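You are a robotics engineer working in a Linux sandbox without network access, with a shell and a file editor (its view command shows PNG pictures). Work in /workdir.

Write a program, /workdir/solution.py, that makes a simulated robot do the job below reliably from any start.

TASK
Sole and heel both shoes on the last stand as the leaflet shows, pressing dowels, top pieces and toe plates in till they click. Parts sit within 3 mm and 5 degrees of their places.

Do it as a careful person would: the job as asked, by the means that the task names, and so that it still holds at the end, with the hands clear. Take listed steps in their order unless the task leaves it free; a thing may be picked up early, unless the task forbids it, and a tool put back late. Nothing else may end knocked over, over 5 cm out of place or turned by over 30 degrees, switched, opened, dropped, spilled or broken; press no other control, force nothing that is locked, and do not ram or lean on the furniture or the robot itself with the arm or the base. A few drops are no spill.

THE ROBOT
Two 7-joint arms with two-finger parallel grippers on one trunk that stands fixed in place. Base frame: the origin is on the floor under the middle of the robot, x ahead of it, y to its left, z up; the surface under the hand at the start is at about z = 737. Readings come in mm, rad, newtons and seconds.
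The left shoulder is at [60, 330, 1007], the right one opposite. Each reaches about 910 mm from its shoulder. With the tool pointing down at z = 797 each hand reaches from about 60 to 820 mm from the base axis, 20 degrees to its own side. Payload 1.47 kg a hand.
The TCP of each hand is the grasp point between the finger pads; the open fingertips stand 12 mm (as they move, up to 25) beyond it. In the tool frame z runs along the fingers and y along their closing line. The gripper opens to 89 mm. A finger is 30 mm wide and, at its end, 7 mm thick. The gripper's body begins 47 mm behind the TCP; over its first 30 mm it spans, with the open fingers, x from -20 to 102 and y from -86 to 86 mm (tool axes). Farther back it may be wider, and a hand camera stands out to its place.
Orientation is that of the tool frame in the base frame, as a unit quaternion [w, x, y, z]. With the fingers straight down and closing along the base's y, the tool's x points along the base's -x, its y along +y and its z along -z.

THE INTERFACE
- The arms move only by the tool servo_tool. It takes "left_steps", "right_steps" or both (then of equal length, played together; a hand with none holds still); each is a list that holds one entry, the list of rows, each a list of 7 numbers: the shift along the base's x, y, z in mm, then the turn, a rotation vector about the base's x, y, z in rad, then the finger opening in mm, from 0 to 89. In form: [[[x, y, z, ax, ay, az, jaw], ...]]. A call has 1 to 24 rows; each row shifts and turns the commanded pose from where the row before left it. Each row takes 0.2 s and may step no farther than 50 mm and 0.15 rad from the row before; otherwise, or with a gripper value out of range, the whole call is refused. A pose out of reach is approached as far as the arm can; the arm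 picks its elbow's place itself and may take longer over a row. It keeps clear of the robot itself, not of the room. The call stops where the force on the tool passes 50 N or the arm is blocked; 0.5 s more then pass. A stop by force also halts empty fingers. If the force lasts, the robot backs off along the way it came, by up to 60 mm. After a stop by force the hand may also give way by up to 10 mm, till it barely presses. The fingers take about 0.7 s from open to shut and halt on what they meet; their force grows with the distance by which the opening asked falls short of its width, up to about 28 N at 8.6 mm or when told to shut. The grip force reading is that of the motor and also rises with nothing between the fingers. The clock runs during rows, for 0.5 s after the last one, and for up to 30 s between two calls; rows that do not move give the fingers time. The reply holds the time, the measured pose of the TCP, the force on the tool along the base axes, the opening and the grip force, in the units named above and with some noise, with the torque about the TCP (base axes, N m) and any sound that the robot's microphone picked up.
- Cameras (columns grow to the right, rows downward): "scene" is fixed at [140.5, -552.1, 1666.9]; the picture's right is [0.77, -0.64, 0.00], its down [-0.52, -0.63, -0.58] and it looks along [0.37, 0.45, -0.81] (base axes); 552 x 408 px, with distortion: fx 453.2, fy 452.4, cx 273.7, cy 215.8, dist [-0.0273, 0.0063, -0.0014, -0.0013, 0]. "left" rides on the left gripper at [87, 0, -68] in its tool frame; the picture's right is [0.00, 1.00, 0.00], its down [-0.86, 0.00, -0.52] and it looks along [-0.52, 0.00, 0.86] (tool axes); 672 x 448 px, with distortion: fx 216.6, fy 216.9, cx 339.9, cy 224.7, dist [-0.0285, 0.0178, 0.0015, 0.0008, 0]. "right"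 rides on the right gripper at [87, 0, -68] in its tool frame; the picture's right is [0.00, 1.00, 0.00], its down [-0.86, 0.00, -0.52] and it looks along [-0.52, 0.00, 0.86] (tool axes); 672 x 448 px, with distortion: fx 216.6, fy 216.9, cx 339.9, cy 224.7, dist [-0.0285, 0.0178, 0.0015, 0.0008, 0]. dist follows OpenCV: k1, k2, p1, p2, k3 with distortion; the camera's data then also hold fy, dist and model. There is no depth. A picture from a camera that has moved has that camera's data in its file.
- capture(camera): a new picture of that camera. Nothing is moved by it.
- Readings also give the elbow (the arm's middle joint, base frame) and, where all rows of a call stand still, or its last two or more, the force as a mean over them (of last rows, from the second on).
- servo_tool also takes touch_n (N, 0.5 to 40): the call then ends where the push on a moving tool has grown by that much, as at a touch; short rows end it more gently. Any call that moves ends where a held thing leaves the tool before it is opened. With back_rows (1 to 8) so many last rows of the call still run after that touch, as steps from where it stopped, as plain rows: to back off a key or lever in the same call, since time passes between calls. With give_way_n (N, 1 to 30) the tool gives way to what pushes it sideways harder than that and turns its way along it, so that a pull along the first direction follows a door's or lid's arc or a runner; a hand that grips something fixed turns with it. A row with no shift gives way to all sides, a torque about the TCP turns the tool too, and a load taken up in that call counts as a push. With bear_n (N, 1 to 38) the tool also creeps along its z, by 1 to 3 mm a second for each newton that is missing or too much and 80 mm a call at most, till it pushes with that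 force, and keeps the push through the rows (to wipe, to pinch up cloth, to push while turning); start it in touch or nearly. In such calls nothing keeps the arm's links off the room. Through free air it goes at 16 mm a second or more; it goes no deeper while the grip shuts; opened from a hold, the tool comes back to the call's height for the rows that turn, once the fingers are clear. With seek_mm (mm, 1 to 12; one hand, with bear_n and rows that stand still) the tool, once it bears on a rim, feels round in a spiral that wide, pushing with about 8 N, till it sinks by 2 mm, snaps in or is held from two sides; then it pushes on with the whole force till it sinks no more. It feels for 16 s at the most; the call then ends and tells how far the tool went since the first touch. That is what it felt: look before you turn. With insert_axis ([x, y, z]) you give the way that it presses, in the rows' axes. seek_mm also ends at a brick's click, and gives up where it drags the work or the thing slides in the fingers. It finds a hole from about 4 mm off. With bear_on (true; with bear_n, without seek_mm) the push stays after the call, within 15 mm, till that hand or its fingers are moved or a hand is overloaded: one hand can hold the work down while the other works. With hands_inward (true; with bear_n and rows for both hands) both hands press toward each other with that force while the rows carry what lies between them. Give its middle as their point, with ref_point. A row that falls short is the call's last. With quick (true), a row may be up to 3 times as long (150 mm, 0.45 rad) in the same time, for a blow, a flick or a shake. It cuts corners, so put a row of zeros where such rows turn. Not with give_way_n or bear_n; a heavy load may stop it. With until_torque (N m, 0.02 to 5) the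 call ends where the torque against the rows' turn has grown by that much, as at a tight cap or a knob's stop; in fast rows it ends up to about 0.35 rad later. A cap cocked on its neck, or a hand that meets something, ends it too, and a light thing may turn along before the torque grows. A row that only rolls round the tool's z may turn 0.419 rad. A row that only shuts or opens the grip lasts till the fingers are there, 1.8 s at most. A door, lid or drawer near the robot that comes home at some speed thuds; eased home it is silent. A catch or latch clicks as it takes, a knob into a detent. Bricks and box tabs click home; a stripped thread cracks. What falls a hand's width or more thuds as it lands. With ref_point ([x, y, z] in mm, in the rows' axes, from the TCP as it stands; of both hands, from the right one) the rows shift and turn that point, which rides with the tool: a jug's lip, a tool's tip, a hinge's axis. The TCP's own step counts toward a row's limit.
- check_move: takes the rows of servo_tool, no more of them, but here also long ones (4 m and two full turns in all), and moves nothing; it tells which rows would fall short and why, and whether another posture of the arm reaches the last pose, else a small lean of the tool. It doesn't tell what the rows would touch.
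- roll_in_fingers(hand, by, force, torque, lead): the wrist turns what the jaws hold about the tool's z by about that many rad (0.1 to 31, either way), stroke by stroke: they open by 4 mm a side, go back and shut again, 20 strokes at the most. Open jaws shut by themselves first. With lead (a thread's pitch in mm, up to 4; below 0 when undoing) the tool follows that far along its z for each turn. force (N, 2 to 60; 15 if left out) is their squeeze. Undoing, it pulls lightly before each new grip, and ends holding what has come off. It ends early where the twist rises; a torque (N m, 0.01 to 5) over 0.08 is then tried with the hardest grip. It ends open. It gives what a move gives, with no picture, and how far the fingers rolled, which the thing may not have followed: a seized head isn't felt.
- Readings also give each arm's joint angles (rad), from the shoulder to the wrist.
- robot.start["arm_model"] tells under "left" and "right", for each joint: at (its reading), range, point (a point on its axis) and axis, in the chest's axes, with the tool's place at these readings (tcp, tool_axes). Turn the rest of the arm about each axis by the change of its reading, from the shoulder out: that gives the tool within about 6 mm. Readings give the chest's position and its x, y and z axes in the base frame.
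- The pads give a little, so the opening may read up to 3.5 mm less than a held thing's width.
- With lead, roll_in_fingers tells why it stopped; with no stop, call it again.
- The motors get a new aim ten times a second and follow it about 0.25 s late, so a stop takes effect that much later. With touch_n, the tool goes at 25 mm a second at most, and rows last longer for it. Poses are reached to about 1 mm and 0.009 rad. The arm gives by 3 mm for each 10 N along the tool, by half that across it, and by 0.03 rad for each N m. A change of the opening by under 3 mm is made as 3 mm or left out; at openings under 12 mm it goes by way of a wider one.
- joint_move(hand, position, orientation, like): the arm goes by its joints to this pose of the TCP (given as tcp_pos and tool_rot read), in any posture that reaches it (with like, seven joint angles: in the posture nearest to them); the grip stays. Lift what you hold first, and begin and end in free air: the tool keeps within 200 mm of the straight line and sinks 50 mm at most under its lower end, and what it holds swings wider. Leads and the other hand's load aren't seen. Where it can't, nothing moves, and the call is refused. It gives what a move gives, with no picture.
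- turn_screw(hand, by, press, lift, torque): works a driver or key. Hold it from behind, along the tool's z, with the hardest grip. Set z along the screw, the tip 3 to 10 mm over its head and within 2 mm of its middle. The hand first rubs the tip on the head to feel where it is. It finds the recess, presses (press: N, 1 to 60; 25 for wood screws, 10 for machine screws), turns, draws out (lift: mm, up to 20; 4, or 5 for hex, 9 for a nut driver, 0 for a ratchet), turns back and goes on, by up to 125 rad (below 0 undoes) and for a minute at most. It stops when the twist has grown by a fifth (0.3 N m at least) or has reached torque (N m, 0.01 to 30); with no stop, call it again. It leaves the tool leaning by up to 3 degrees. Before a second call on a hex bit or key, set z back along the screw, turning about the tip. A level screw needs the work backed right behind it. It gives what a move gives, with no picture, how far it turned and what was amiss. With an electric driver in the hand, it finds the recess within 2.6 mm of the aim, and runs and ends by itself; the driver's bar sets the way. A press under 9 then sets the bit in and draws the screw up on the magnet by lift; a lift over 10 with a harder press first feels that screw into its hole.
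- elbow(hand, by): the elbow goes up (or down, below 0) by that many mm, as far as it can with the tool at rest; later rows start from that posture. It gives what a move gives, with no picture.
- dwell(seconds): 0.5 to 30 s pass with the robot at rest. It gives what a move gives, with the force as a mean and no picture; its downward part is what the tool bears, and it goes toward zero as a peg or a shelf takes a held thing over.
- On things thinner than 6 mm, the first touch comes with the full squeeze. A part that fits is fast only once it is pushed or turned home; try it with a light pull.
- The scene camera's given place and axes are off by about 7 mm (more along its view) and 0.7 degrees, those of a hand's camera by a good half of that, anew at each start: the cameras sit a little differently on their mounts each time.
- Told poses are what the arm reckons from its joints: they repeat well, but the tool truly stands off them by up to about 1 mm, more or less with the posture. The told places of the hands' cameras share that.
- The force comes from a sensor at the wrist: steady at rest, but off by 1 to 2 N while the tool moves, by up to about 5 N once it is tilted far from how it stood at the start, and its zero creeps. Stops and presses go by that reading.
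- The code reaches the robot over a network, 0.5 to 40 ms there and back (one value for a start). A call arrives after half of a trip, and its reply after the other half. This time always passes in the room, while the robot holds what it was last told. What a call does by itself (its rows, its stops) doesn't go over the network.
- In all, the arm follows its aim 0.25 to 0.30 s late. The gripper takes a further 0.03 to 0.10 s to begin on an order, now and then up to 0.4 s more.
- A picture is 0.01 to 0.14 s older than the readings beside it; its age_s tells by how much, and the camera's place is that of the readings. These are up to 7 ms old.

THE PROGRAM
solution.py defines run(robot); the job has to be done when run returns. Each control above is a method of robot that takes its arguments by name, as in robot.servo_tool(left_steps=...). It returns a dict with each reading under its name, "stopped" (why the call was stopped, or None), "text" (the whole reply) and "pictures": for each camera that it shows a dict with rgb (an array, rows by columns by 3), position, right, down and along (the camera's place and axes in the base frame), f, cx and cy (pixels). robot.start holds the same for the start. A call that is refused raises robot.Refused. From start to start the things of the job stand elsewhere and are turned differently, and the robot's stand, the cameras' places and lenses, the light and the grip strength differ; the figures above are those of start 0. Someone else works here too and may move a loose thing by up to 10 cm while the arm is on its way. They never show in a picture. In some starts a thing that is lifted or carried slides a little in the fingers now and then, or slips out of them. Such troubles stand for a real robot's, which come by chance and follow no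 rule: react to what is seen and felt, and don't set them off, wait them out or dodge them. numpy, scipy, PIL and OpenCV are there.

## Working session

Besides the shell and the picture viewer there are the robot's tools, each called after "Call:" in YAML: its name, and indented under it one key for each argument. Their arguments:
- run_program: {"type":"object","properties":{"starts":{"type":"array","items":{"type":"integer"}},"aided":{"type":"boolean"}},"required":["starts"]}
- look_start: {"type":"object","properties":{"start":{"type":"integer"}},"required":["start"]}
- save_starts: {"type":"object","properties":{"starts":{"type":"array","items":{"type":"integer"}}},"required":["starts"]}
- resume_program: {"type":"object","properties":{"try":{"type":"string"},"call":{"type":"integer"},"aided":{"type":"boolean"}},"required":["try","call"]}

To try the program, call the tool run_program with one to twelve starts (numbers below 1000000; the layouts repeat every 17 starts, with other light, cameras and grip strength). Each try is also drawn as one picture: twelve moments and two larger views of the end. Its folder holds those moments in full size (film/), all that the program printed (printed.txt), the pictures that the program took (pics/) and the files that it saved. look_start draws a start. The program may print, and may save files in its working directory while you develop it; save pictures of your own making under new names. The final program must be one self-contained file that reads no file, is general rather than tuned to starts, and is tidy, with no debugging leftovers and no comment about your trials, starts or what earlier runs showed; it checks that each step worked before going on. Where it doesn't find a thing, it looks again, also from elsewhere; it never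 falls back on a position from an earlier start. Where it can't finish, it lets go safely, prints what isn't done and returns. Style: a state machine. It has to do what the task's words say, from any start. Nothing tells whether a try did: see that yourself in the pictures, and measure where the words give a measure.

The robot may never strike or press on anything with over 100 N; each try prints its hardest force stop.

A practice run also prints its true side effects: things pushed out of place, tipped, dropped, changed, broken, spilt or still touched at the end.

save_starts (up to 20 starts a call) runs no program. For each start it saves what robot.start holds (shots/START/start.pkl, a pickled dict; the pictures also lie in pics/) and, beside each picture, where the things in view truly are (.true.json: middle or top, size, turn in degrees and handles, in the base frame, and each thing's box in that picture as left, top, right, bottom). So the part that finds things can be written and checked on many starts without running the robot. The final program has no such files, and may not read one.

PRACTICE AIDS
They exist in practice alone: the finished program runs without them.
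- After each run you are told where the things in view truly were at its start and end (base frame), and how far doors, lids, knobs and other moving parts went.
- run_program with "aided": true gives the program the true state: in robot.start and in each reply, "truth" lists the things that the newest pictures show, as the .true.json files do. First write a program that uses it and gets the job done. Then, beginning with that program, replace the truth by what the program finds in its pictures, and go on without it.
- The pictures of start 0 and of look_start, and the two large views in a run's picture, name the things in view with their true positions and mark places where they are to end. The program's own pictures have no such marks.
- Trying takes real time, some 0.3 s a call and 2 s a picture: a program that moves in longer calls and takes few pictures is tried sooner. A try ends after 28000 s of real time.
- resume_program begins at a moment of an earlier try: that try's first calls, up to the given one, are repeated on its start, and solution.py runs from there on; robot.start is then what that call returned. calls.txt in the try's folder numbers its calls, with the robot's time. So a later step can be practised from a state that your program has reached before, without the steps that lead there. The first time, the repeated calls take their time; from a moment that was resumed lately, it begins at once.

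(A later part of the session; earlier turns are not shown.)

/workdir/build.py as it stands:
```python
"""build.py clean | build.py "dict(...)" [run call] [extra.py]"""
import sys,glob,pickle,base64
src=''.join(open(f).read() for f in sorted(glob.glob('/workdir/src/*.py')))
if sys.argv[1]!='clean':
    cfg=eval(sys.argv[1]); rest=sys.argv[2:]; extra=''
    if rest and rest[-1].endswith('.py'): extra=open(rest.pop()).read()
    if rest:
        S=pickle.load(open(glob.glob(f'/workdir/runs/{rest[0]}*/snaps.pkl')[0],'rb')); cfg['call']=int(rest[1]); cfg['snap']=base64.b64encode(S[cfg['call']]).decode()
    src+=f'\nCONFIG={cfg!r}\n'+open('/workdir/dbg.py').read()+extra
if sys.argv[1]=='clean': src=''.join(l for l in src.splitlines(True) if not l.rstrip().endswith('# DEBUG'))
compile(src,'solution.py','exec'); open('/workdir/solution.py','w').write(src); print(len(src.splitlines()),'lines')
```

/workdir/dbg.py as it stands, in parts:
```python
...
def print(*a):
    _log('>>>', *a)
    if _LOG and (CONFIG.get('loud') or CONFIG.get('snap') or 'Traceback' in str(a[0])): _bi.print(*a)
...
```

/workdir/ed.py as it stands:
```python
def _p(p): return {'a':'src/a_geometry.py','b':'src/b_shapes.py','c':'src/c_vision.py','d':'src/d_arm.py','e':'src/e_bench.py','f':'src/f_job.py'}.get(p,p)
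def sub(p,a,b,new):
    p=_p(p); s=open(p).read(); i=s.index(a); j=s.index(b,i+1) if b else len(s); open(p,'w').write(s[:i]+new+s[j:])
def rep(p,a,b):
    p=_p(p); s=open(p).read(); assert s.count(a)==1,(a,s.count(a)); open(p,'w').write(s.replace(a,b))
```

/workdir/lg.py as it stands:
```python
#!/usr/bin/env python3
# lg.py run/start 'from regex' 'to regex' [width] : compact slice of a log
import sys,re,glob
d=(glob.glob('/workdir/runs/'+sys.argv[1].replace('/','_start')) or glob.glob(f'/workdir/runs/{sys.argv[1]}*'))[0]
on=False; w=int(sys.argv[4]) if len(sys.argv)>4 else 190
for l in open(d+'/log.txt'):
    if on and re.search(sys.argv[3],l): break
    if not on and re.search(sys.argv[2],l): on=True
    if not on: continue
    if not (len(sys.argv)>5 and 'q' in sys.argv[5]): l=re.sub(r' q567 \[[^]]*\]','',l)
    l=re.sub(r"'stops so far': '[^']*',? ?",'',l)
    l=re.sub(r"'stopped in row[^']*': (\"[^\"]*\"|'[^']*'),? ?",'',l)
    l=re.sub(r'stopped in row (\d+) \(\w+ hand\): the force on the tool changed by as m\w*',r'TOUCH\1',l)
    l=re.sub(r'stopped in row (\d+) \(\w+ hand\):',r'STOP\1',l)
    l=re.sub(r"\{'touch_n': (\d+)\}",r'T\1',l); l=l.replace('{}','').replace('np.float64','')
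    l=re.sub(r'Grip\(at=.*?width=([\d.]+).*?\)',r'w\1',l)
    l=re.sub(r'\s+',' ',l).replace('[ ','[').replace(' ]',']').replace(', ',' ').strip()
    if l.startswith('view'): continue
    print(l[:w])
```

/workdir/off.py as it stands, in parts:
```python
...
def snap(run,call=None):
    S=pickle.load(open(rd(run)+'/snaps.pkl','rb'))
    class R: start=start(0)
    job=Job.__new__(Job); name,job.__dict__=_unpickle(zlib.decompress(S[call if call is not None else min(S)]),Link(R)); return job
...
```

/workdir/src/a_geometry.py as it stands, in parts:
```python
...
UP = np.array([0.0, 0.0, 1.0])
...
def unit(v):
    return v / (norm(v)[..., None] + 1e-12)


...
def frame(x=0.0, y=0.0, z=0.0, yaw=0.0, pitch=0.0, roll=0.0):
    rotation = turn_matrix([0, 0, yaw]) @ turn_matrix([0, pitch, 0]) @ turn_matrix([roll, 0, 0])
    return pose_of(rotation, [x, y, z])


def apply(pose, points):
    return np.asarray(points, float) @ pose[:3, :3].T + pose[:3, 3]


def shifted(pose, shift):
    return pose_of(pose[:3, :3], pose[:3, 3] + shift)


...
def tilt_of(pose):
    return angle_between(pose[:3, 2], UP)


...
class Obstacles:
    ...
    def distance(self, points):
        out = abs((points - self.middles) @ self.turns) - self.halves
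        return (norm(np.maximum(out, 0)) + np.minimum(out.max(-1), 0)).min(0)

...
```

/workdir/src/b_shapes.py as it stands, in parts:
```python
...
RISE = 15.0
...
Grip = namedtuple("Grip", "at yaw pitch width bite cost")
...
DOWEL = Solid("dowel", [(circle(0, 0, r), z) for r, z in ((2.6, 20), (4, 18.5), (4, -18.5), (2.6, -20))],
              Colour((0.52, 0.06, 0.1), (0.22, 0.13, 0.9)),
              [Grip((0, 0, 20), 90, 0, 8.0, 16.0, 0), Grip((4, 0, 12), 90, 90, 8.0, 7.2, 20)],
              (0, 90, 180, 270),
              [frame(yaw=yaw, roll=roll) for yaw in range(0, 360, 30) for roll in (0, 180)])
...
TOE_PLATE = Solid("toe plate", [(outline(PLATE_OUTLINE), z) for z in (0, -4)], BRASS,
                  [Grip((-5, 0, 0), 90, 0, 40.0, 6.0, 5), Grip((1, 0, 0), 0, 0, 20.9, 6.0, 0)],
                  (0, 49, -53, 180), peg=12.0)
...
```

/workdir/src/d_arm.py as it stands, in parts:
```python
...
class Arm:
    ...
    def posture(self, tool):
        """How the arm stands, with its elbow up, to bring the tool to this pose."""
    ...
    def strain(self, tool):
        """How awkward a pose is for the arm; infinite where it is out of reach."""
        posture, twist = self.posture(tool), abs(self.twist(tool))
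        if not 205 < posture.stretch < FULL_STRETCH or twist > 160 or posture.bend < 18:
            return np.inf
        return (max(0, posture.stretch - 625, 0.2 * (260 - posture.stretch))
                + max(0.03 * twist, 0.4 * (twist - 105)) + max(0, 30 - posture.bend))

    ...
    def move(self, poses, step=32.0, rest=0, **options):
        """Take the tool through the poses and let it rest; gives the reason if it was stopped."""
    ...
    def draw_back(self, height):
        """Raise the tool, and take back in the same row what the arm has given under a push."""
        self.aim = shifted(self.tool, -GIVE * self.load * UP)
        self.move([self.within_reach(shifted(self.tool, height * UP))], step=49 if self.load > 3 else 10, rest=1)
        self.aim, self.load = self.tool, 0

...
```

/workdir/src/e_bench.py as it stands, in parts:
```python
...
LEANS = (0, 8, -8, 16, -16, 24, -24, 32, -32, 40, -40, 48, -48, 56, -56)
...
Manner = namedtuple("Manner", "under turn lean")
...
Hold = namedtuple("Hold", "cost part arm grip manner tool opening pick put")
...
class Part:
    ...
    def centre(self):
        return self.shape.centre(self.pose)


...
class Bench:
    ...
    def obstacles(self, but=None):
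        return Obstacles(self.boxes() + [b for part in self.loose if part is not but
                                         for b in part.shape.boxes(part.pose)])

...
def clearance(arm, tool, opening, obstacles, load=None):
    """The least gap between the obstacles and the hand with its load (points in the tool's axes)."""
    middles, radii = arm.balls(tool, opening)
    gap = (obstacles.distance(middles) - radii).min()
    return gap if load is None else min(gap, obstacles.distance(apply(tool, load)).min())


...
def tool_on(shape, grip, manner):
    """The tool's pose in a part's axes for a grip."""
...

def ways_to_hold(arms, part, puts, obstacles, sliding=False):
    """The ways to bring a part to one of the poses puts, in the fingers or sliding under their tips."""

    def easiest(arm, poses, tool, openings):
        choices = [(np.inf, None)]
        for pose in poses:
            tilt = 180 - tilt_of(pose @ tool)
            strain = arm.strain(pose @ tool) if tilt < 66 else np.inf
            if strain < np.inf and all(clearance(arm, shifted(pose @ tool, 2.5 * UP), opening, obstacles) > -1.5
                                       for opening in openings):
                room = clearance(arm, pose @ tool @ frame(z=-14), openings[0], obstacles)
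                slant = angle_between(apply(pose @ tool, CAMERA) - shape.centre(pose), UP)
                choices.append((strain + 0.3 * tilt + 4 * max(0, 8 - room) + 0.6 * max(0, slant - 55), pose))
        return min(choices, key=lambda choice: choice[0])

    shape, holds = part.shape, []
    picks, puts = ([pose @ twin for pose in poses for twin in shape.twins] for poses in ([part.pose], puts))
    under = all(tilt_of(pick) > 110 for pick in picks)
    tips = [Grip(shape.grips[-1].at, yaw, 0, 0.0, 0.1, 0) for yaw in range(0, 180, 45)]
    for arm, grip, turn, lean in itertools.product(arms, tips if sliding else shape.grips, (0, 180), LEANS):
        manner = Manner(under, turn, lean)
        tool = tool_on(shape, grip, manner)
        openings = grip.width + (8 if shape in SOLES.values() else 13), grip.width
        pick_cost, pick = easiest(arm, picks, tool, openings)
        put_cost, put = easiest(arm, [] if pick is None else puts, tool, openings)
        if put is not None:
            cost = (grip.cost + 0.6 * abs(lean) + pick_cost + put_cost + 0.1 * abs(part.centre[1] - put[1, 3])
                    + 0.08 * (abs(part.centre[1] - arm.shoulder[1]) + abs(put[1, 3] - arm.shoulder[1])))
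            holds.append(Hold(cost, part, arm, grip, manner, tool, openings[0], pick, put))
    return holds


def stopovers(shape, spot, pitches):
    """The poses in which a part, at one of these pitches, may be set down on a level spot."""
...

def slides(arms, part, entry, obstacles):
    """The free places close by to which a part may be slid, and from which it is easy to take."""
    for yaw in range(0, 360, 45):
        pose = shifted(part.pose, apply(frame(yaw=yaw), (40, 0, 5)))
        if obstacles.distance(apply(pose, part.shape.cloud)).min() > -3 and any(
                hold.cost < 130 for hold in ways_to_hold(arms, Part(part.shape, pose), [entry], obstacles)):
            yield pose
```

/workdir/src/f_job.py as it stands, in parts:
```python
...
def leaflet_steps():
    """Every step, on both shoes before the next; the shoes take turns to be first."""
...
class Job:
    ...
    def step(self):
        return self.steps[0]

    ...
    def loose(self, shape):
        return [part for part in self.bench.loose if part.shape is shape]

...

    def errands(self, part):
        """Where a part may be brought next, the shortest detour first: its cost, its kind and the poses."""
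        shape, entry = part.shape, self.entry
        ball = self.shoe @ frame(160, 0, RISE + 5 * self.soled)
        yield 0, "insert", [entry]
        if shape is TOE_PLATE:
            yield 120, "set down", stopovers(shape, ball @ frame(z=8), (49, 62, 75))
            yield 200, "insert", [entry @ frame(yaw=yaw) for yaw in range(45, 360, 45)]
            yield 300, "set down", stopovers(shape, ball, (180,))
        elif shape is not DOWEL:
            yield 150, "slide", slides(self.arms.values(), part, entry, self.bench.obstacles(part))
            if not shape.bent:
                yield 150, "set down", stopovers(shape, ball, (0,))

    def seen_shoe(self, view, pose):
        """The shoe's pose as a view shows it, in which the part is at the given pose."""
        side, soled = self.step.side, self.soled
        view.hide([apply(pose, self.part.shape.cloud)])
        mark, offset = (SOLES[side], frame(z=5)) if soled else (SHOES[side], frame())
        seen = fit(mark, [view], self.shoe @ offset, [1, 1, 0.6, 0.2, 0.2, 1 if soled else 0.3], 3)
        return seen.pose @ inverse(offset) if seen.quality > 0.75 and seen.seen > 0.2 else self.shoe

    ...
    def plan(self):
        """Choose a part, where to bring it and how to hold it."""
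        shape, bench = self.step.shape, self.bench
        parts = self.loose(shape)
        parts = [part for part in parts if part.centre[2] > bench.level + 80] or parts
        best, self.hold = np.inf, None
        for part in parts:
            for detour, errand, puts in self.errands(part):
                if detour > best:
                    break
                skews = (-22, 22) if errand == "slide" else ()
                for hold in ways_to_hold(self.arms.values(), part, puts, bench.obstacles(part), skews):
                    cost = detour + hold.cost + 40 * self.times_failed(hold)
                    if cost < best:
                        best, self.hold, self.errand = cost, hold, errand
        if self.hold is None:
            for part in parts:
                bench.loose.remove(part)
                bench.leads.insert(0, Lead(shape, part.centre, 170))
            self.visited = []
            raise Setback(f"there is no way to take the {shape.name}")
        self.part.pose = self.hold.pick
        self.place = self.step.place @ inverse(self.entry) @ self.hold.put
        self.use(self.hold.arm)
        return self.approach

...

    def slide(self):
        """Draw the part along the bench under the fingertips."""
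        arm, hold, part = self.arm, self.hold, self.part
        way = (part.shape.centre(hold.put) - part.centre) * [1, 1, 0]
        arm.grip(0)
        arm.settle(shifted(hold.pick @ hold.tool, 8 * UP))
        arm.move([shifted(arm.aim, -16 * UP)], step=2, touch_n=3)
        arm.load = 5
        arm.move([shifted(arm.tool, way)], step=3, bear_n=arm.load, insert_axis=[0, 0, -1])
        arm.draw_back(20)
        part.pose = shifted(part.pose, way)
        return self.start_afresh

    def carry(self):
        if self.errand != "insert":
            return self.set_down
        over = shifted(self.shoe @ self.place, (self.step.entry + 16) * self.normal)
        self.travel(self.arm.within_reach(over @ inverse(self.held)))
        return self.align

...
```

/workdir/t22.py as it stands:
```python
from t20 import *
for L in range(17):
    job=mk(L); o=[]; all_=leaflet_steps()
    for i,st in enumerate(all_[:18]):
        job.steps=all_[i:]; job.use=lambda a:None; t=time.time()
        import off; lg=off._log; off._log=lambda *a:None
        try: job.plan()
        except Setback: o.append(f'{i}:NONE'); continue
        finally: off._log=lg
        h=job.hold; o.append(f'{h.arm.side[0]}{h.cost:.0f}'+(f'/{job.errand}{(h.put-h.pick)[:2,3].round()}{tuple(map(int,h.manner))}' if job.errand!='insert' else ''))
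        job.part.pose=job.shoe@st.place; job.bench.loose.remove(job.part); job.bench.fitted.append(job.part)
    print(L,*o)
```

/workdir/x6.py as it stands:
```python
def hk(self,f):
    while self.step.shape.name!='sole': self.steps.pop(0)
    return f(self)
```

Call:
resume_program:
  try: "023_start25"
  call: 62

```text
start 25: the program ran to its end; ended at 261 s after 75 calls; force stops 0; side effects: none; picture: runs/024_start25/film.png
truly, at the start (base frame, mm): steel shank middle [563.0, -386.0, 770.0], turned -2.0 degrees; cork filler middle [633.0, -326.0, 770.0], turned -2.0 degrees; leather sole middle [637.0, -139.0, 778.0], turned -2.0 degrees; dark heel lift middle [533.0, -235.0, 771.0], turned -2.0 degrees; pale heel lift middle [732.0, -242.0, 771.0], turned -2.0 degrees; dark heel lift middle [632.0, -239.0, 771.0], turned -2.0 degrees; steel shank middle [473.0, 486.0, 770.0], turned 15.0 degrees; cork filler middle [555.0, 443.0, 770.0], turned 15.0 degrees; leather sole middle [792.0, 203.0, 755.0], turned 77.0 degrees; dark heel lift middle [478.0, 332.0, 771.0], turned 15.0 degrees; pale heel lift middle [671.0, 384.0, 771.0], turned 15.0 degrees; dark heel lift middle [574.0, 358.0, 771.0], turned 15.0 degrees; heel dowel middle [656.0, -388.0, 779.0], turned -2.0 degrees; heel dowel middle [701.0, -389.0, 779.0], turned -2.0 degrees; rubber top piece middle [529.0, -323.0, 772.0], turned -2.0 degrees; toe plate middle [769.0, -348.0, 767.0], turned -140.0 degrees
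truly, at the end (base frame, mm): steel shank middle [597.0, 18.0, 879.0], turned 5.0 degrees; cork filler middle [633.0, -326.0, 770.0], turned -2.0 degrees; leather sole middle [637.0, -139.0, 778.0], turned -2.0 degrees; dark heel lift middle [533.0, -235.0, 771.0], turned -2.0 degrees; pale heel lift middle [732.0, -242.0, 771.0], turned -2.0 degrees; dark heel lift middle [632.0, -239.0, 771.0], turned -2.0 degrees; steel shank middle [472.0, 487.0, 770.0], turned 15.0 degrees; cork filler middle [554.0, 443.0, 770.0], turned 15.0 degrees; leather sole middle [795.0, 222.0, 755.0], turned 81.0 degrees; dark heel lift middle [476.0, 333.0, 771.0], turned 15.0 degrees; pale heel lift middle [669.0, 384.0, 771.0], turned 15.0 degrees; dark heel lift middle [573.0, 359.0, 771.0], turned 15.0 degrees; heel dowel middle [656.0, -388.0, 779.0], turned -2.0 degrees; heel dowel middle [701.0, -389.0, 779.0], turned -2.0 degrees; rubber top piece middle [529.0, -323.0, 772.0], turned -2.0 degrees; toe plate middle [769.0, -348.0, 767.0], turned -140.0 degrees
HOLD l 54 0 (0, 0, -16) via slide
HOLD l 55 0 (0, 0, -16) via slide
HOLD l 55 0 (0, 0, -16) via slide
HOLD l 55 0 (0, 0, -16) via slide
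HOLD l 54 0 (0, 0, -16) via slide
calls 137 pics 18 real 247
```

```bash
cd /workdir && ./lg.py 024 '== plan' '== grasp' 150 | grep -E "plan l|plan r|bear|locate|T3" | head -14
```

```text
plan left cost 54 w0.0 (False 0 -16) pick [809.92 237.44 790.29] yaw -11.4 tilt 163.4 put [781.63 265.73 795.29] yaw -11.4 tilt 163.4
#75 t144 l 9 [0. 0. -16.] j0 T3 -> [808.7 238.8 790.7] F [0.2 0.2 0.6] o 0.0 g 21.9 TOUCH8
#76 t147 l 13 [-27. 26.72 0.] j0 {'bear_n': 5} -> [781.4 265.9 788.0] F [0.8 -1.1 3.3] o 0.0 g 22.8
locate sole v[3 4] 0.6s [769.96 105.36 759.75] yaw 77.0 tilt 4.9
plan left cost 55 w0.0 (False 0 -16) pick [808.04 246.93 790.11] yaw 32.9 tilt 166.9 put [779.75 275.21 795.11] yaw 32.9 tilt 166.9
#89 t171 l 9 [0. 0. -16.] j0 T3 -> [807.4 247.9 789.8] F [0.0 0.1 0.7] o 0.0 g 23.1 TOUCH7
#90 t174 l 14 [-27.79 27.92 0.] j0 {'bear_n': 5} -> [780.5 274.3 787.3] F [1.2 -1.6 3.7] o 0.0 g 23.5
locate sole v[7 8] 0.7s [770.98 107.76 759.64] yaw 77.7 tilt 4.8
plan left cost 55 w0.0 (False 0 -16) pick [807.51 249.71 790.12] yaw 33.5 tilt 167.0 put [779.23 278. 795.12] yaw 33.5 tilt 167.0
#107 t203 l 9 [0. 0. -16.] j0 T3 -> [806.9 250.6 789.8] F [-0.3 0.2 0.9] o 0.0 g 22.8 TOUCH7
#108 t207 l 14 [-27.67 27.69 0.] j0 {'bear_n': 5} -> [778.9 277.7 787.3] F [0.1 -1.1 3.7] o 0.0 g 22.4
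locate sole v[11 12] 0.7s [772.59 110.83 759.74] yaw 78.0 tilt 4.8
plan left cost 55 w0.0 (False 0 -16) pick [808.44 252.94 790.27] yaw 33.8 tilt 167.1 put [780.16 281.22 795.27] yaw 33.8 tilt 167.1
#121 t231 l 9 [0. 0. -16.] j0 T3 -> [807.8 254.1 790.0] F [-0.2 -0.1 0.7] o 0.0 g 22.2 TOUCH7
```

```bash
cd /workdir && python3 - <<'E'
from ed import *
rep('e','''def ways_to_hold(arms, part, puts, obstacles, sliding=False):
    """The ways to bring a part to one of the poses puts, in the fingers or sliding under their tips."""
''','''def ways_to_hold(arms, part, obstacles, puts, paddle=None):
    """The ways to bring a part to one of the poses puts: by its own grips, or else by a paddle."""
''')
sub('e','''    shape, holds = part.shape, []''','''        manner = Manner''','''    shape = part.shape
    grips, twins = ([paddle], [frame()]) if paddle else (shape.grips, shape.twins)
    picks, puts = ([pose @ twin for pose in poses for twin in twins] for poses in ([part.pose], puts))
    under = all(tilt_of(pick) > 110 for pick in picks)
    for arm, grip, turn, lean in itertools.product(arms, grips, (0, 180), LEANS):
''')
rep('e','''            holds.append(Hold(cost, part, arm, grip, manner, tool, openings[0], pick, put))
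    return holds
''','''            yield Hold(cost, part, arm, grip, manner, tool, openings[0], pick, put)
''')
sub('e','def slides(',None,'''def ways_to_slide(arms, part, obstacles, entry):
    """The ways to push a sheet by its edge, with shut fingers, to where it is easy to take."""
    shape = part.shape
    for yaw in range(0, 360, 45):
        way = apply(frame(yaw=yaw), (1, 0, 0))
        pose = shifted(part.pose, 40 * (part.pose[:3, :3] @ way) * [1, 1, 0])
        if obstacles.distance(apply(pose, shape.cloud) + 5 * UP).min() < -3 or not any(
                hold.cost < 130 for hold in ways_to_hold(arms, Part(shape, pose), obstacles, [entry])):
            continue
        edge = shape.rim[np.argmin(unit(shape.rim - shape.middle) @ way)]
        paddle = Grip(tuple(edge - 19 * way), yaw + 90, 0, 0.0, shape.thick + 1.5, 0)
        for hold in ways_to_hold(arms, part, obstacles, [pose], paddle):
            if 0 <= (-hold.manner.lean if hold.manner.turn else hold.manner.lean) <= 32:
                yield hold


''')
sub('f','''    def errands(self''','''    def seen_shoe(self''','''    def errands(self, part):
        """What may be done with a part, the shortest detour first: its cost, its kind and the ways."""
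        shape, entry = part.shape, self.entry
        scene = self.arms.values(), part, self.bench.obstacles(part)
        ball = self.shoe @ frame(160, 0, RISE + 5 * self.soled)
        yield 0, "insert", ways_to_hold(*scene, [entry])
        if shape is TOE_PLATE:
            yield 120, "set down", ways_to_hold(*scene, stopovers(shape, ball @ frame(z=8), (49, 62, 75)))
            yield 200, "insert", ways_to_hold(*scene, [entry @ frame(yaw=yaw) for yaw in range(45, 360, 45)])
            yield 300, "set down", ways_to_hold(*scene, stopovers(shape, ball, (180,)))
        elif shape is not DOWEL:
            if not shape.bent:
                yield 150, "set down", ways_to_hold(*scene, stopovers(shape, ball, (0,)))
            yield 200, "slide", ways_to_slide(*scene, entry)

''')
rep('f','''            for detour, errand, puts in self.errands(part):
                if detour > best:
                    break
                skews = (-22, 22) if errand == "slide" else ()
                for hold in ways_to_hold(self.arms.values(), part, puts, bench.obstacles(part), skews):
''','''            for detour, errand, holds in self.errands(part):
                for hold in holds if detour < best else []:
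''')
sub('f','''    def slide(self):''','''    def carry(self):''','''    def slide(self):
        """Set the shut fingers down behind the part and push it along the bench."""
        arm, hold, part = self.arm, self.hold, self.part
        way = (part.shape.centre(hold.put) - part.centre) * [1, 1, 0]
        arm.grip(0)
        if arm.move([hold.pick @ hold.tool], step=2, touch_n=3):
            arm.draw_back(1)
        arm.move([shifted(arm.aim, way)], step=3, touch_n=10)
        arm.draw_back(20)
        part.pose = shifted(part.pose, way)
        return self.start_afresh

''')
E
python3 t22.py | sed -n 9p; python3 build.py "dict(stop=9,cap=130,state='plan',hook=dict(plan='hk'))" 023_start25 62 x6.py
```

```text
>>> 8 r77 l68 l61 r83 r71 r73 l69 l71 l84/slide[-21.  34.](0, 180, -32) r66 l63 l46 l50 r63 r63 r84 l58 r65
1838 lines
```

```bash
cd /workdir && cat > t23.py <<'E'
from t20 import *
for job in (snap('023/25',62),snap('022/8',58)):
    job.steps=leaflet_steps()[8:]; p=job.loose(job.step.shape)[0]
    print([(h.grip.yaw-90,h.arm.side[0],round(h.cost),tuple(map(int,h.manner))[1:]) for h in ways_to_slide(job.arms.values(),p,job.bench.obstacles(p),job.entry)])
    for yaw in (45,90,135):
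        way = apply(frame(yaw=yaw), (1, 0, 0)); pose = shifted(p.pose, 40 * (p.pose[:3, :3] @ way) * [1, 1, 0]); O=job.bench.obstacles(p)
        print(yaw,O.distance(apply(pose, p.shape.cloud) + 5 * UP).min(),sorted(round(h.cost) for h in ways_to_hold(job.arms.values(),Part(p.shape,pose),O,[job.entry]))[:3])
E
python3 t23.py
```

```text
>>> []
>>> 45 2.710697459845564 []
>>> 90 -0.18762180737837753 [82, 82, 119]
>>> 135 -0.438822069140997 []
>>> []
>>> 45 2.336694458721581 []
>>> 90 -0.34139125860542663 [81, 82, 101]
>>> 135 -0.5785957996225761 []
```

```bash
cd /workdir && cat > t23.py <<'E'
from t20 import *
job=snap('023/25',62); job.steps=leaflet_steps()[8:]; p=job.loose(job.step.shape)[0]; O=job.bench.obstacles(p); arm=job.arms['left']; sh=p.shape
for x in (80,100,120,140):
  R=sh.rim[(abs(sh.rim[:,0]-x)<2)]; e=R[R[:,1].argmin()]
  for yaw in (60,90):
    g=Grip(tuple(e-[0,15,0]),yaw+90,0,0.0,6.5,0); o=[]
    for turn,lean in ((0,16),(0,24),(0,32),(180,-16),(180,-24),(180,-32)):
        T=p.pose@tool_on(sh,g,Manner(False,turn,lean)); E=shifted(T,40*p.pose[:3,1])
        o.append(f'{turn}/{lean}: {arm.posture(T).stretch:.0f} {arm.strain(T):.0f} {clearance(arm,shifted(T,2.5*UP),0,O):.0f} {clearance(arm,shifted(E,2.5*UP),0,O):.0f} |')
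    print(x,yaw,*o)
E
python3 t23.py
```

```text
>>> 80 60 0/16: 661 inf 6 1 | 0/24: 637 23 6 -4 | 0/32: 618 5 6 -7 | 180/-16: 661 inf 6 1 | 180/-24: 637 14 6 -4 | 180/-32: 618 2 6 -7 |
>>> 80 90 0/16: 650 inf -4 -12 | 0/24: 621 inf -8 -25 | 0/32: 596 inf -13 -36 | 180/-16: 650 inf 6 -11 | 180/-24: 621 0 6 -25 | 180/-32: 596 11 -8 -36 |
>>> 100 60 0/16: 668 inf 8 8 | 0/24: 644 inf 8 8 | 0/32: 625 5 8 6 | 180/-16: 668 inf 8 8 | 180/-24: 644 inf 8 8 | 180/-32: 625 2 8 9 |
>>> 100 90 0/16: 656 inf 8 6 | 0/24: 627 inf 8 -6 | 0/32: 602 inf 7 -14 | 180/-16: 656 inf 8 6 | 180/-24: 627 3 8 -6 | 180/-32: 602 9 7 -14 |
>>> 120 60 0/16: 674 inf 10 10 | 0/24: 651 inf 11 11 | 0/32: 631 12 11 11 | 180/-16: 674 inf 10 10 | 180/-24: 651 inf 11 11 | 180/-32: 631 8 11 11 |
>>> 120 90 0/16: 662 inf 11 11 | 0/24: 633 inf 11 11 | 0/32: 608 inf 11 7 | 180/-16: 662 inf 11 11 | 180/-24: 633 8 11 11 | 180/-32: 608 7 11 7 |
>>> 140 60 0/16: 677 inf 10 10 | 0/24: 654 inf 10 10 | 0/32: 635 15 10 10 | 180/-16: 677 inf 10 10 | 180/-24: 654 inf 10 10 | 180/-32: 635 12 10 10 |
>>> 140 90 0/16: 664 inf 10 10 | 0/24: 635 inf 10 10 | 0/32: 610 28 10 9 | 180/-16: 664 inf 10 10 | 180/-24: 635 11 10 10 | 180/-32: 610 6 10 10 |
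```

```bash
cd /workdir && python3 - <<'E'
from ed import *
sub('e','def ways_to_slide(',None,'''def ways_to_slide(arms, part, obstacles, entry):
    """The ways to push a sheet by its edge, with shut fingers, to where it is easy to take."""
    shape = part.shape
    for yaw in range(0, 360, 90):
        way, aside = frame(yaw=yaw)[:3, :2].T
        pose = shifted(part.pose, 40 * (part.pose[:3, :3] @ way) * [1, 1, 0])
        if obstacles.distance(apply(pose, shape.cloud) + 5 * UP).min() < -3 or not any(
                hold.cost < 130 for hold in ways_to_hold(arms, Part(shape, pose), obstacles, [entry])):
            continue
        for off in (0, -0.16, 0.16):
            edge = shape.rim[np.argmin(unit(shape.rim - shape.middle - off * shape.radius * aside) @ way)]
            paddle = Grip(tuple(edge - 17 * way), yaw + 90, 0, 0.0, shape.thick + 1.5, 100 * abs(off))
            for hold in ways_to_hold(arms, part, obstacles, [pose], paddle):
                if 0 <= (-hold.manner.lean if hold.manner.turn else hold.manner.lean) <= 32:
                    yield hold


''')
E
python3 build.py "dict(stop=9,cap=130,state='plan',hook=dict(plan='hk'))" 023_start25 62 x6.py
```

```text
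1839 lines
```

Call:
resume_program:
  try: "023_start25"
  call: 62

```text
start 25: the program ran to its end; ended at 270 s after 80 calls; force stops 0; side effects: none; picture: runs/025_start25/film.png
truly, at the start (base frame, mm): steel shank middle [563.0, -386.0, 770.0], turned -2.0 degrees; cork filler middle [633.0, -326.0, 770.0], turned -2.0 degrees; leather sole middle [637.0, -139.0, 778.0], turned -2.0 degrees; dark heel lift middle [533.0, -235.0, 771.0], turned -2.0 degrees; pale heel lift middle [732.0, -242.0, 771.0], turned -2.0 degrees; dark heel lift middle [632.0, -239.0, 771.0], turned -2.0 degrees; steel shank middle [473.0, 486.0, 770.0], turned 15.0 degrees; cork filler middle [555.0, 443.0, 770.0], turned 15.0 degrees; leather sole middle [792.0, 203.0, 755.0], turned 77.0 degrees; dark heel lift middle [478.0, 332.0, 771.0], turned 15.0 degrees; pale heel lift middle [671.0, 384.0, 771.0], turned 15.0 degrees; dark heel lift middle [574.0, 358.0, 771.0], turned 15.0 degrees; heel dowel middle [656.0, -388.0, 779.0], turned -2.0 degrees; heel dowel middle [701.0, -389.0, 779.0], turned -2.0 degrees; rubber top piece middle [529.0, -323.0, 772.0], turned -2.0 degrees; toe plate middle [769.0, -348.0, 767.0], turned -140.0 degrees
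truly, at the end (base frame, mm): steel shank middle [597.0, 18.0, 879.0], turned 5.0 degrees; cork filler middle [633.0, -326.0, 770.0], turned -2.0 degrees; leather sole middle [637.0, -139.0, 778.0], turned -2.0 degrees; dark heel lift middle [533.0, -235.0, 771.0], turned -2.0 degrees; pale heel lift middle [732.0, -242.0, 771.0], turned -2.0 degrees; dark heel lift middle [632.0, -239.0, 771.0], turned -2.0 degrees; steel shank middle [458.0, 500.0, 770.0], turned 13.0 degrees; cork filler middle [538.0, 454.0, 770.0], turned 13.0 degrees; leather sole middle [601.0, 138.0, 884.0], turned 5.0 degrees; dark heel lift middle [457.0, 345.0, 771.0], turned 13.0 degrees; pale heel lift middle [651.0, 391.0, 771.0], turned 13.0 degrees; dark heel lift middle [554.0, 368.0, 771.0], turned 13.0 degrees; heel dowel middle [656.0, -388.0, 779.0], turned -2.0 degrees; heel dowel middle [701.0, -389.0, 779.0], turned -2.0 degrees; rubber top piece middle [529.0, -323.0, 772.0], turned -2.0 degrees; toe plate middle [769.0, -348.0, 767.0], turned -140.0 degrees
HOLD l 93 0 (0, 180, -24) via slide
HOLD l 98 78 (0, 0, -16) 
Setback: the arm does not get there
HOLD l 112 78 (0, 0, -8) 
Setback: the arm does not get there
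slid [ 0.42 -0.25 -1.54] [-1.16  0.04  0.06]
short sole 1.1
seen 0.95 [-0.66  0.21 -0.25] [ 0.04 -0.01  0.23]
before 0.8
calls 142 pics 18 real 164
```

```bash
cd /workdir && ./lg.py 025 '== plan' '== grasp' 150 | grep -E "plan l|plan r|T10|locate|T3" | head -14
```

```text
plan left cost 93 w0.0 (False 180 -24) pick [852.7 209.85 785.28] yaw -10.6 tilt 155.7 put [813.7 218.73 785.28] yaw -10.6 tilt 155.7
#71 t140 l 11 [8.4 -3.56 -18.87] j0 T3 -> [851.9 211.7 785.6] F [0.1 -0.1 -0.7] o 0.0 g 22.7
#72 t143 l 13 [-38.22 7.17 0.] j0 T10 -> [814.8 219.6 786.0] F [2.6 -0.4 1.1] o 0.0 g 22.8
locate sole v[3 4] 0.8s [733.18 114.95 758.94] yaw 71.7 tilt 4.7
plan left cost 98 w77.8 (False 0 -16) pick [778.09 251.41 776.67] yaw 71.8 tilt 168.7 put [641.33 140.45 914.46] yaw 5.3 tilt 164.0
```

```bash
cd /workdir && ./lg.py 025 'plan left cost 98' '== grasp' 260 q | grep -E "plan l|^#" | sed 's/.left hand out of reach approached as far as the arm can.//' | awk 'NR<=4 || (NR>=9 && NR<=12) || /plan/' | cut -c1-235
```

```text
plan left cost 98 w77.8 (False 0 -16) pick [778.09 251.41 776.67] yaw 71.8 tilt 168.7 put [641.33 140.45 914.46] yaw 5.3 tilt 164.0
#78 t158 l 24 [33.75 -45.56 -4.94] j86 -> [764.9 228.8 845.3] F [-0.1 -0.1 0.0] o 86.0 g 0.1 q567 [21. 72. 75.]
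#79 t159 l 1 [0. 0. 0.] j86 -> [764.8 229.1 844.9] F [0.0 0.0 -0.1] o 86.0 g 0.1 q567 [21. 72. 75.]
#80 t160 l elbow {'hand': 'left' 'by': 14.225897836826562} -> [765.4 228.9 845.3] F [-0.1 -0.2 -0.3] o 86.0 g 0.1 q567 [8. 71. 80.]
```

```bash
cd /workdir && ./lg.py 025 '#83 ' 'zzz' 330 q | grep -E "plan l|^#|^== (grasp|carry|set)" | sed 's/.left hand out of reach approached as far as the arm can.//' | awk '/plan|^==|row|joint_m/' | cut -c1-205 | head -14
```

```text
(no output)
```

```bash
cd /workdir && ./lg.py 025 'plan left cost 98' 'zzz' 330 q | grep -E "plan l|^#|^== (grasp|carry|set)" | sed 's/.left hand out of reach approached as far as the arm can.//; s/F \[.*q567//' | awk '/plan|^==|row|joint_m/' | cut -c1-205 | head -14
```

```text
plan left cost 98 w77.8 (False 0 -16) pick [778.09 251.41 776.67] yaw 71.8 tilt 168.7 put [641.33 140.45 914.46] yaw 5.3 tilt 164.0
== grasp [8] sole left call 83 real 46
== carry [8] sole left call 86 real 51
#87 t169 l 24 [-132.17 -100.39 269.18] j66 -> [785.3 251.5 807.7]  [9. 78. 79.] {: 'row 1 (row 1: the arm is stretched; short by 23.0 mm and 0.0 rad)'}
#88 t171 l 24 [-143.7 -111.3 168.68] j66 -> [785.5 251.5 807.7]  [8. 79. 79.] {: 'row 1 (row 1: the arm is stretched; short by 27.0 mm and 0.0 rad)'}
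#89 t172 l 24 [-143.9 -111.3 168.68] j66 -> [785.5 251.5 807.7]  [8. 79. 79.] {: 'row 1 (row 1: the arm is stretched; short by 28.0 mm and 0.0 rad)'}
plan left cost 112 w77.8 (False 0 -8) pick [741.83 264.28 776.97] yaw 58.4 tilt 174.1 put [638.24 140.16 912.89] yaw 5.3 tilt 172.0
== grasp [8] sole left call 104 real 87
== carry [8] sole left call 107 real 94
#108 t210 l 24 [-102.89 -124.29 143.6] j66 -> [761.8 285.7 809.0]  [8. 84. 62.] {: 'row 2 (row 2: the arm is stretched; short by 31.0 mm and 0.0 rad)'}
#109 t212 l 22 [-123.79 -145.19 141.] j66 -> [762.1 286.5 808.5]  [7. 86. 62.] {: 'row 1 (row 1: the arm is stretched; short by 26.0 mm and 0.0 rad)'}
#110 t213 l 22 [-124.09 -145.99 141.5] j66 -> [762.4 288.0 808.3]  [7. 86. 62.] {: 'row 1 (row 1: the arm is stretched; short by 27.0 mm and 0.0 rad)'}
plan left cost 61 w54.5 (False 0 24) pick [700.62 228.94 781.72] yaw 69.5 tilt 161.9 put [562.72 130.41 908.65] yaw 5.3 tilt 167.5
== grasp [8] sole left call 122 real 123
```

```bash
cd /workdir && wc -l src/*.py && cat src/a_geometry.py src/d_arm.py
```

```text
  115 src/a_geometry.py
  239 src/b_shapes.py
  351 src/c_vision.py
  207 src/d_arm.py
  271 src/e_bench.py
  541 src/f_job.py
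 1724 total
"""Sole and heel the two shoes on the last stand, step by step as the leaflet shows.

Each hand first calibrates its camera on the shoes and surveys its half of the bench.  A state
machine then takes every part through find, grasp, carry, insert, press and verify.  Parts are
found by fitting their outlines to colour edges in the hand cameras' pictures.
Lengths are in mm, angles in degrees, poses are 4 x 4 matrices in the base frame.
"""
import contextlib
import functools
import itertools
from collections import namedtuple

import cv2
import numpy as np
from scipy.interpolate import PchipInterpolator
from scipy.spatial.transform import Rotation

# ---------------------------------------------------------------- poses

UP = np.array([0.0, 0.0, 1.0])
inverse = np.linalg.inv


def norm(v):
    return np.linalg.norm(v, axis=-1)


def unit(v):
    return v / (norm(v)[..., None] + 1e-12)


def turn_matrix(vector):
    return cv2.Rodrigues(np.radians(np.asarray(vector, float)))[0]


def turn_vector(matrix):
    return np.degrees(Rotation.from_matrix(matrix[:3, :3]).as_rotvec())


def pose_of(rotation, position):
    pose = np.eye(4)
    pose[:3, :3], pose[:3, 3] = rotation, position
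    return pose


def frame(x=0.0, y=0.0, z=0.0, yaw=0.0, pitch=0.0, roll=0.0):
    rotation = turn_matrix([0, 0, yaw]) @ turn_matrix([0, pitch, 0]) @ turn_matrix([roll, 0, 0])
    return pose_of(rotation, [x, y, z])


def apply(pose, points):
    return np.asarray(points, float) @ pose[:3, :3].T + pose[:3, 3]


def shifted(pose, shift):
    return pose_of(pose[:3, :3], pose[:3, 3] + shift)


def turned(pose, vector, about):
    rotation = turn_matrix(vector)
    return pose_of(rotation, about - rotation @ about) @ pose


def blend(a, b, share):
    rotation = turn_matrix(share * turn_vector(b @ inverse(a))) @ a[:3, :3]
    return pose_of(rotation, a[:3, 3] + share * (b[:3, 3] - a[:3, 3]))


def angle_between(a, b):
    return np.degrees(np.arccos(np.clip(unit(a) @ unit(b), -1, 1)))


def swing(a, b):
    """The shortest turn that takes direction a to direction b."""
    return unit(np.cross(a, b)) * angle_between(a, b)


def yaw_of(pose):
    return np.degrees(np.arctan2(pose[1, 0], pose[0, 0]))


def tilt_of(pose):
    return angle_between(pose[:3, 2], UP)


def grid(*axes):
    return np.array(list(itertools.product(*axes)), float)


def box(pose, a, b):
    """The box between two corners, given in the axes of a pose: its own pose and half sizes."""
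    a, b = np.array(a, float), np.array(b, float)
    return pose_of(pose[:3, :3], apply(pose, (a + b) / 2)), abs(b - a) / 2


class Obstacles:
    """Boxes that the hand keeps clear of and that the camera can't see through."""

    def __init__(self, boxes):
        poses, halves = map(np.array, zip(*boxes))
        self.turns, self.middles, self.halves = poses[:, :3, :3], poses[:, None, :3, 3], halves[:, None]

    def distance(self, points):
        out = abs((points - self.middles) @ self.turns) - self.halves
        return (norm(np.maximum(out, 0)) + np.minimum(out.max(-1), 0)).min(0)

    def free_share(self, eye, points):
        """What share of the way from the eye to each point is free; the boxes count as a little smaller."""
        start = (eye - self.middles) @ self.turns
        way = (points - eye) @ self.turns + 1e-9
        middle, half = -start / way, np.maximum(self.halves - 2, 0.1) / abs(way)
        enters, leaves = (middle - half).max(-1), (middle + half).min(-1)
        return np.where((enters < leaves) & (leaves > 0), enters, 1).clip(0, 1).min(0)


# ---------------------------------------------------------------- the arms

DOWN = frame(roll=180)                    # the fingers point down and the camera is ahead of them
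CAMERA = np.array([87.0, 0.0, -68.0])     # in the tool's axes
UPPER_ARM, FOREARM, WRIST_OFFSET, HAND_LENGTH = 297.7, 351.2, 76.0, 247.0
FOREARM_KINK = np.radians(12.75)
FULL_STRETCH = 641.0
EASY_POSTURE = [0.0, -0.5, 0.0, 2.1, 0.0, 1.4, 0.0]
WIDE_OPEN = 89.0
GIVE = 0.6                                # how far the tool lags behind its aim for each newton

Posture = namedtuple("Posture", "elbow wrist ahead stretch bend")


class Setback(Exception):
    """A step did not work out and has to be taken up afresh."""


@functools.lru_cache(maxsize=None)
def hand_balls(opening):
    """Balls (x, y, z, radius) in the tool's axes that cover the fingers, gripper and camera."""
    half, tip = opening / 2, tip_reach(opening)
    side = np.r_[grid((-13, -6, 0, 6, 13), (half + 2, half + 5.5), (tip - 2, tip - 9), (2,)),
                 grid((-10, 0, 10), (half + 5.5,), (tip - 20, tip - 32), (6,)),
                 grid((-8, 8), (half + 10,), (tip - 49,), (12,)),
                 grid((-5, 5), (half + 28,), (tip - 68, tip - 84), (13.5,)),
                 [(0, 42, -68, 24), (86, 12, -84, 22)]]
    rim = [(x, y, -94, 15) for x, y in circle(0, 0, 46, 16)]
    return np.r_[side, side * [1, -1, 1, 1], rim, [(55, 0, -110, 34)], grid((0,), (0,), (-125, -180, -240), (58,))]


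class Link:
    """The robot, with its latest readings and the clicks heard so far."""

    def __init__(self, robot):
        self.robot, self.readings, self.clicks = robot, robot.start, 0

    def call(self, control, **arguments):
        try:
            reply = getattr(self.robot, control)(**arguments)
        except self.robot.Refused as refusal:
            raise Setback(refusal) from refusal
        self.clicks += any(sound in str(reply.get("heard")) for sound in ("snap", "click"))
        self.readings = {**self.readings, **reply}
        return reply


class Arm:
    """One arm with its gripper and camera."""

    def __init__(self, link, side):
        self.link, self.side = link, side
        start = link.robot.start
        self.shoulder = np.add(start["chest position"], start["arm_model"][side]["point"][0])
        self.grey = bench_tone(start["pictures"][side]["rgb"])
        self.jaw = WIDE_OPEN
        self.aim = self.tool              # where the rows sent so far have led the tool
        self.load = 0                     # how hard the tool was last told to push
        self.fix = np.eye(4)
        self.stand = None                 # the stand's pose as this arm reckons it

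    def reading(self, name):
        return np.array(self.link.readings[f"{self.side}_{name}"], float)

    @property
    def tool(self):
        rotation = Rotation.from_quat(np.roll(self.reading("tool_rot"), -1)).as_matrix()
        return pose_of(rotation, self.reading("tcp_pos"))

    @property
    def opening(self):
        return float(self.reading("opening"))

    def posture(self, tool):
        """How the arm stands, with its elbow up, to bring the tool to this pose."""
        axis = tool[:3, 2]
        wrist = flange = tool[:3, 3] - HAND_LENGTH * axis
        ahead = unit((flange - self.shoulder) * [1, 1, 0])
        for _ in range(3):
            wrist = flange - WRIST_OFFSET * ahead
            stretch, along = norm(wrist - self.shoulder), unit(wrist - self.shoulder)
            cosine = np.clip((UPPER_ARM ** 2 - FOREARM ** 2 + stretch ** 2) / (2 * stretch * UPPER_ARM), -1, 1)
            over = unit(UP - along[2] * along)
            elbow = self.shoulder + UPPER_ARM * (cosine * along + np.sqrt(1 - cosine ** 2) * over)
            fall = np.arctan2((elbow - wrist) @ over, (wrist - elbow) @ along) + FOREARM_KINK
            forearm = np.cos(fall) * along - np.sin(fall) * over
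            ahead = unit(forearm - (forearm @ axis) * axis)
        under = -np.sin(fall) * along - np.cos(fall) * over
        bent_down = unit(axis - (axis @ forearm) * forearm) @ under > 0.15
        bend = angle_between(forearm, axis) if bent_down else 0.0
        return Posture(elbow, wrist, ahead, stretch, bend)

    def twist(self, tool):
        """The angle of the last joint at this pose."""
        ahead = self.posture(tool).ahead
        return np.degrees(np.arctan2(-ahead @ tool[:3, 1], ahead @ tool[:3, 0]))

    def strain(self, tool):
        """How awkward a pose is for the arm; infinite where it is out of reach."""
        posture, twist = self.posture(tool), abs(self.twist(tool))
        if not 205 < posture.stretch < FULL_STRETCH or twist > 160 or posture.bend < 18:
            return np.inf
        return (max(0, posture.stretch - 625, 0.2 * (260 - posture.stretch))
                + max(0.03 * twist, 0.4 * (twist - 105)) + max(0, 30 - posture.bend))

    def within_reach(self, tool):
        """The pose, drawn toward the shoulder as far as it must be."""
        inward = unit((self.shoulder - tool[:3, 3]) * [1, 1, 0])
        return shifted(tool, 1.1 * max(0, self.posture(tool).stretch - FULL_STRETCH + 2) * inward)

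    def balls(self, tool, opening):
        """The middles and radii of balls that cover the hand and the forearm."""
        hand, posture = hand_balls(round(opening)), self.posture(tool)
        forearm = np.linspace(posture.wrist, posture.elbow, 5)
        return np.r_[apply(tool, hand[:, :3]), forearm], np.r_[hand[:, 3], [60] * 5]

    def sweep(self, start, goal):
        """Poses from start to goal along which the last joint stays within its range."""
        joint = MIRROR[self.side] * np.degrees(self.reading("joint angles")[-1])
        twists = joint + (self.twist(start) - joint + 180) % 360 - 180, self.twist(goal)
        count = int(max(norm(goal[:3, 3] - start[:3, 3]) / 40, abs(twists[1] - twists[0]) / 15)) + 1
        poses = []
        for share in np.arange(1, count) / count:
            pose = turned(start, share * swing(start[:3, 2], goal[:3, 2]), start[:3, 3])
            pose = shifted(pose, share * (goal[:3, 3] - start[:3, 3]))
            poses.append(pose @ frame(yaw=np.interp(share, (0, 1), twists) - self.twist(pose)))
        return poses + [goal]

    def move(self, poses, step=32.0, rest=0, **options):
        """Take the tool through the poses and let it rest; gives the reason if it was stopped."""
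        path = [self.aim]
        for a, b in zip(path + poses, poses):
            count = int(max(norm(b[:3, 3] - a[:3, 3]) / step, norm(turn_vector(b @ inverse(a))) / 7.5)) + 1
            path += [blend(a, b, (i + 1) / count) for i in range(count)]
        path = path[1:] + path[-1:] * rest
        while path:
            leg, path = path[:24], path[24:]
            rows = [np.r_[b[:3, 3] - a[:3, 3], np.radians(turn_vector(b @ inverse(a))), self.jaw].tolist()
                    for a, b in zip([self.aim] + leg, leg)]
            reply = self.link.call("servo_tool", **{self.side + "_steps": [rows]}, **options)
            self.aim = leg[-1]
            if reply["stopped"] or "bear_n" in options or "out of reach" in reply["text"]:
                self.aim = self.tool
                return reply["stopped"] or ("the arm fell short" if path else None)
        return None

    def miss(self, goal):
        """How far the fingertips are from where they would be at the goal."""
        tips = grid((-15, 15), (-15, 15), (20,))
        return norm(apply(self.tool, tips) - apply(goal, tips)).mean()

    def settle(self, goal, **options):
        """Lower the tool to a pose close by, again and again till it stands there exactly."""
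        for _ in range(5):
            self.aim = blend(self.aim, self.tool, 0.6)
            stopped = self.move([shifted(goal, 2.5 * UP), goal], step=5, rest=1, **options)
            if stopped or self.miss(goal) < 0.5:
                return stopped
        return None

    def bear(self, force):
        """Push straight down on what the tool touches, giving way to all sides."""
        self.load = force
        if force <= 38:
            return self.move([], rest=10, bear_n=force, give_way_n=1, insert_axis=[0, 0, -1])
        excess = self.reading("contact_force") - force * UP
        return self.move([shifted(self.aim, 0.5 * excess)], step=1.0, rest=2)

    def push_till_click(self, forces):
        for force in forces:
            if self.link.clicks or self.bear(force):
                return

    def draw_back(self, height):
        """Raise the tool, and take back in the same row what the arm has given under a push."""
        self.aim = shifted(self.tool, -GIVE * self.load * UP)
        self.move([self.within_reach(shifted(self.tool, height * UP))], step=49 if self.load > 3 else 10, rest=1)
        self.aim, self.load = self.tool, 0

    def grip(self, width):
        self.jaw = max(width - 12, 0.0)
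        self.move([], rest=5)

    def let_go(self, opening):
        """Ease the grip off before the fingers move, so that the part doesn't spring."""
        openings = [*np.arange(max(self.jaw + 4, 12), opening - 3, 4.0), opening, opening]
        self.link.call("servo_tool", **{self.side + "_steps": [[[0.0] * 6 + [float(o)] for o in openings]]})
        self.jaw = opening

    def raise_elbow(self):
        sag = self.posture(self.tool).elbow[2] - self.reading("elbow")[2]
        if sag > 12:
            self.link.call("elbow", hand=self.side, by=float(sag))

    def unwind(self, goal):
        """Go by the joints to a pose in free air, and into an easy posture."""
        orientation = np.roll(Rotation.from_matrix(goal[:3, :3]).as_quat(), 1)
        self.link.call("joint_move", hand=self.side, position=goal[:3, 3].tolist(),
                       orientation=orientation.tolist(), like=EASY_POSTURE)

    def view(self, picture, obstacles=None):
        return View(picture, self.fix, self.grey, self.tool, self.opening, obstacles)

    def look(self, obstacles=None):
        return self.view(self.link.call("capture", camera=self.side)["pictures"][self.side], obstacles)
```

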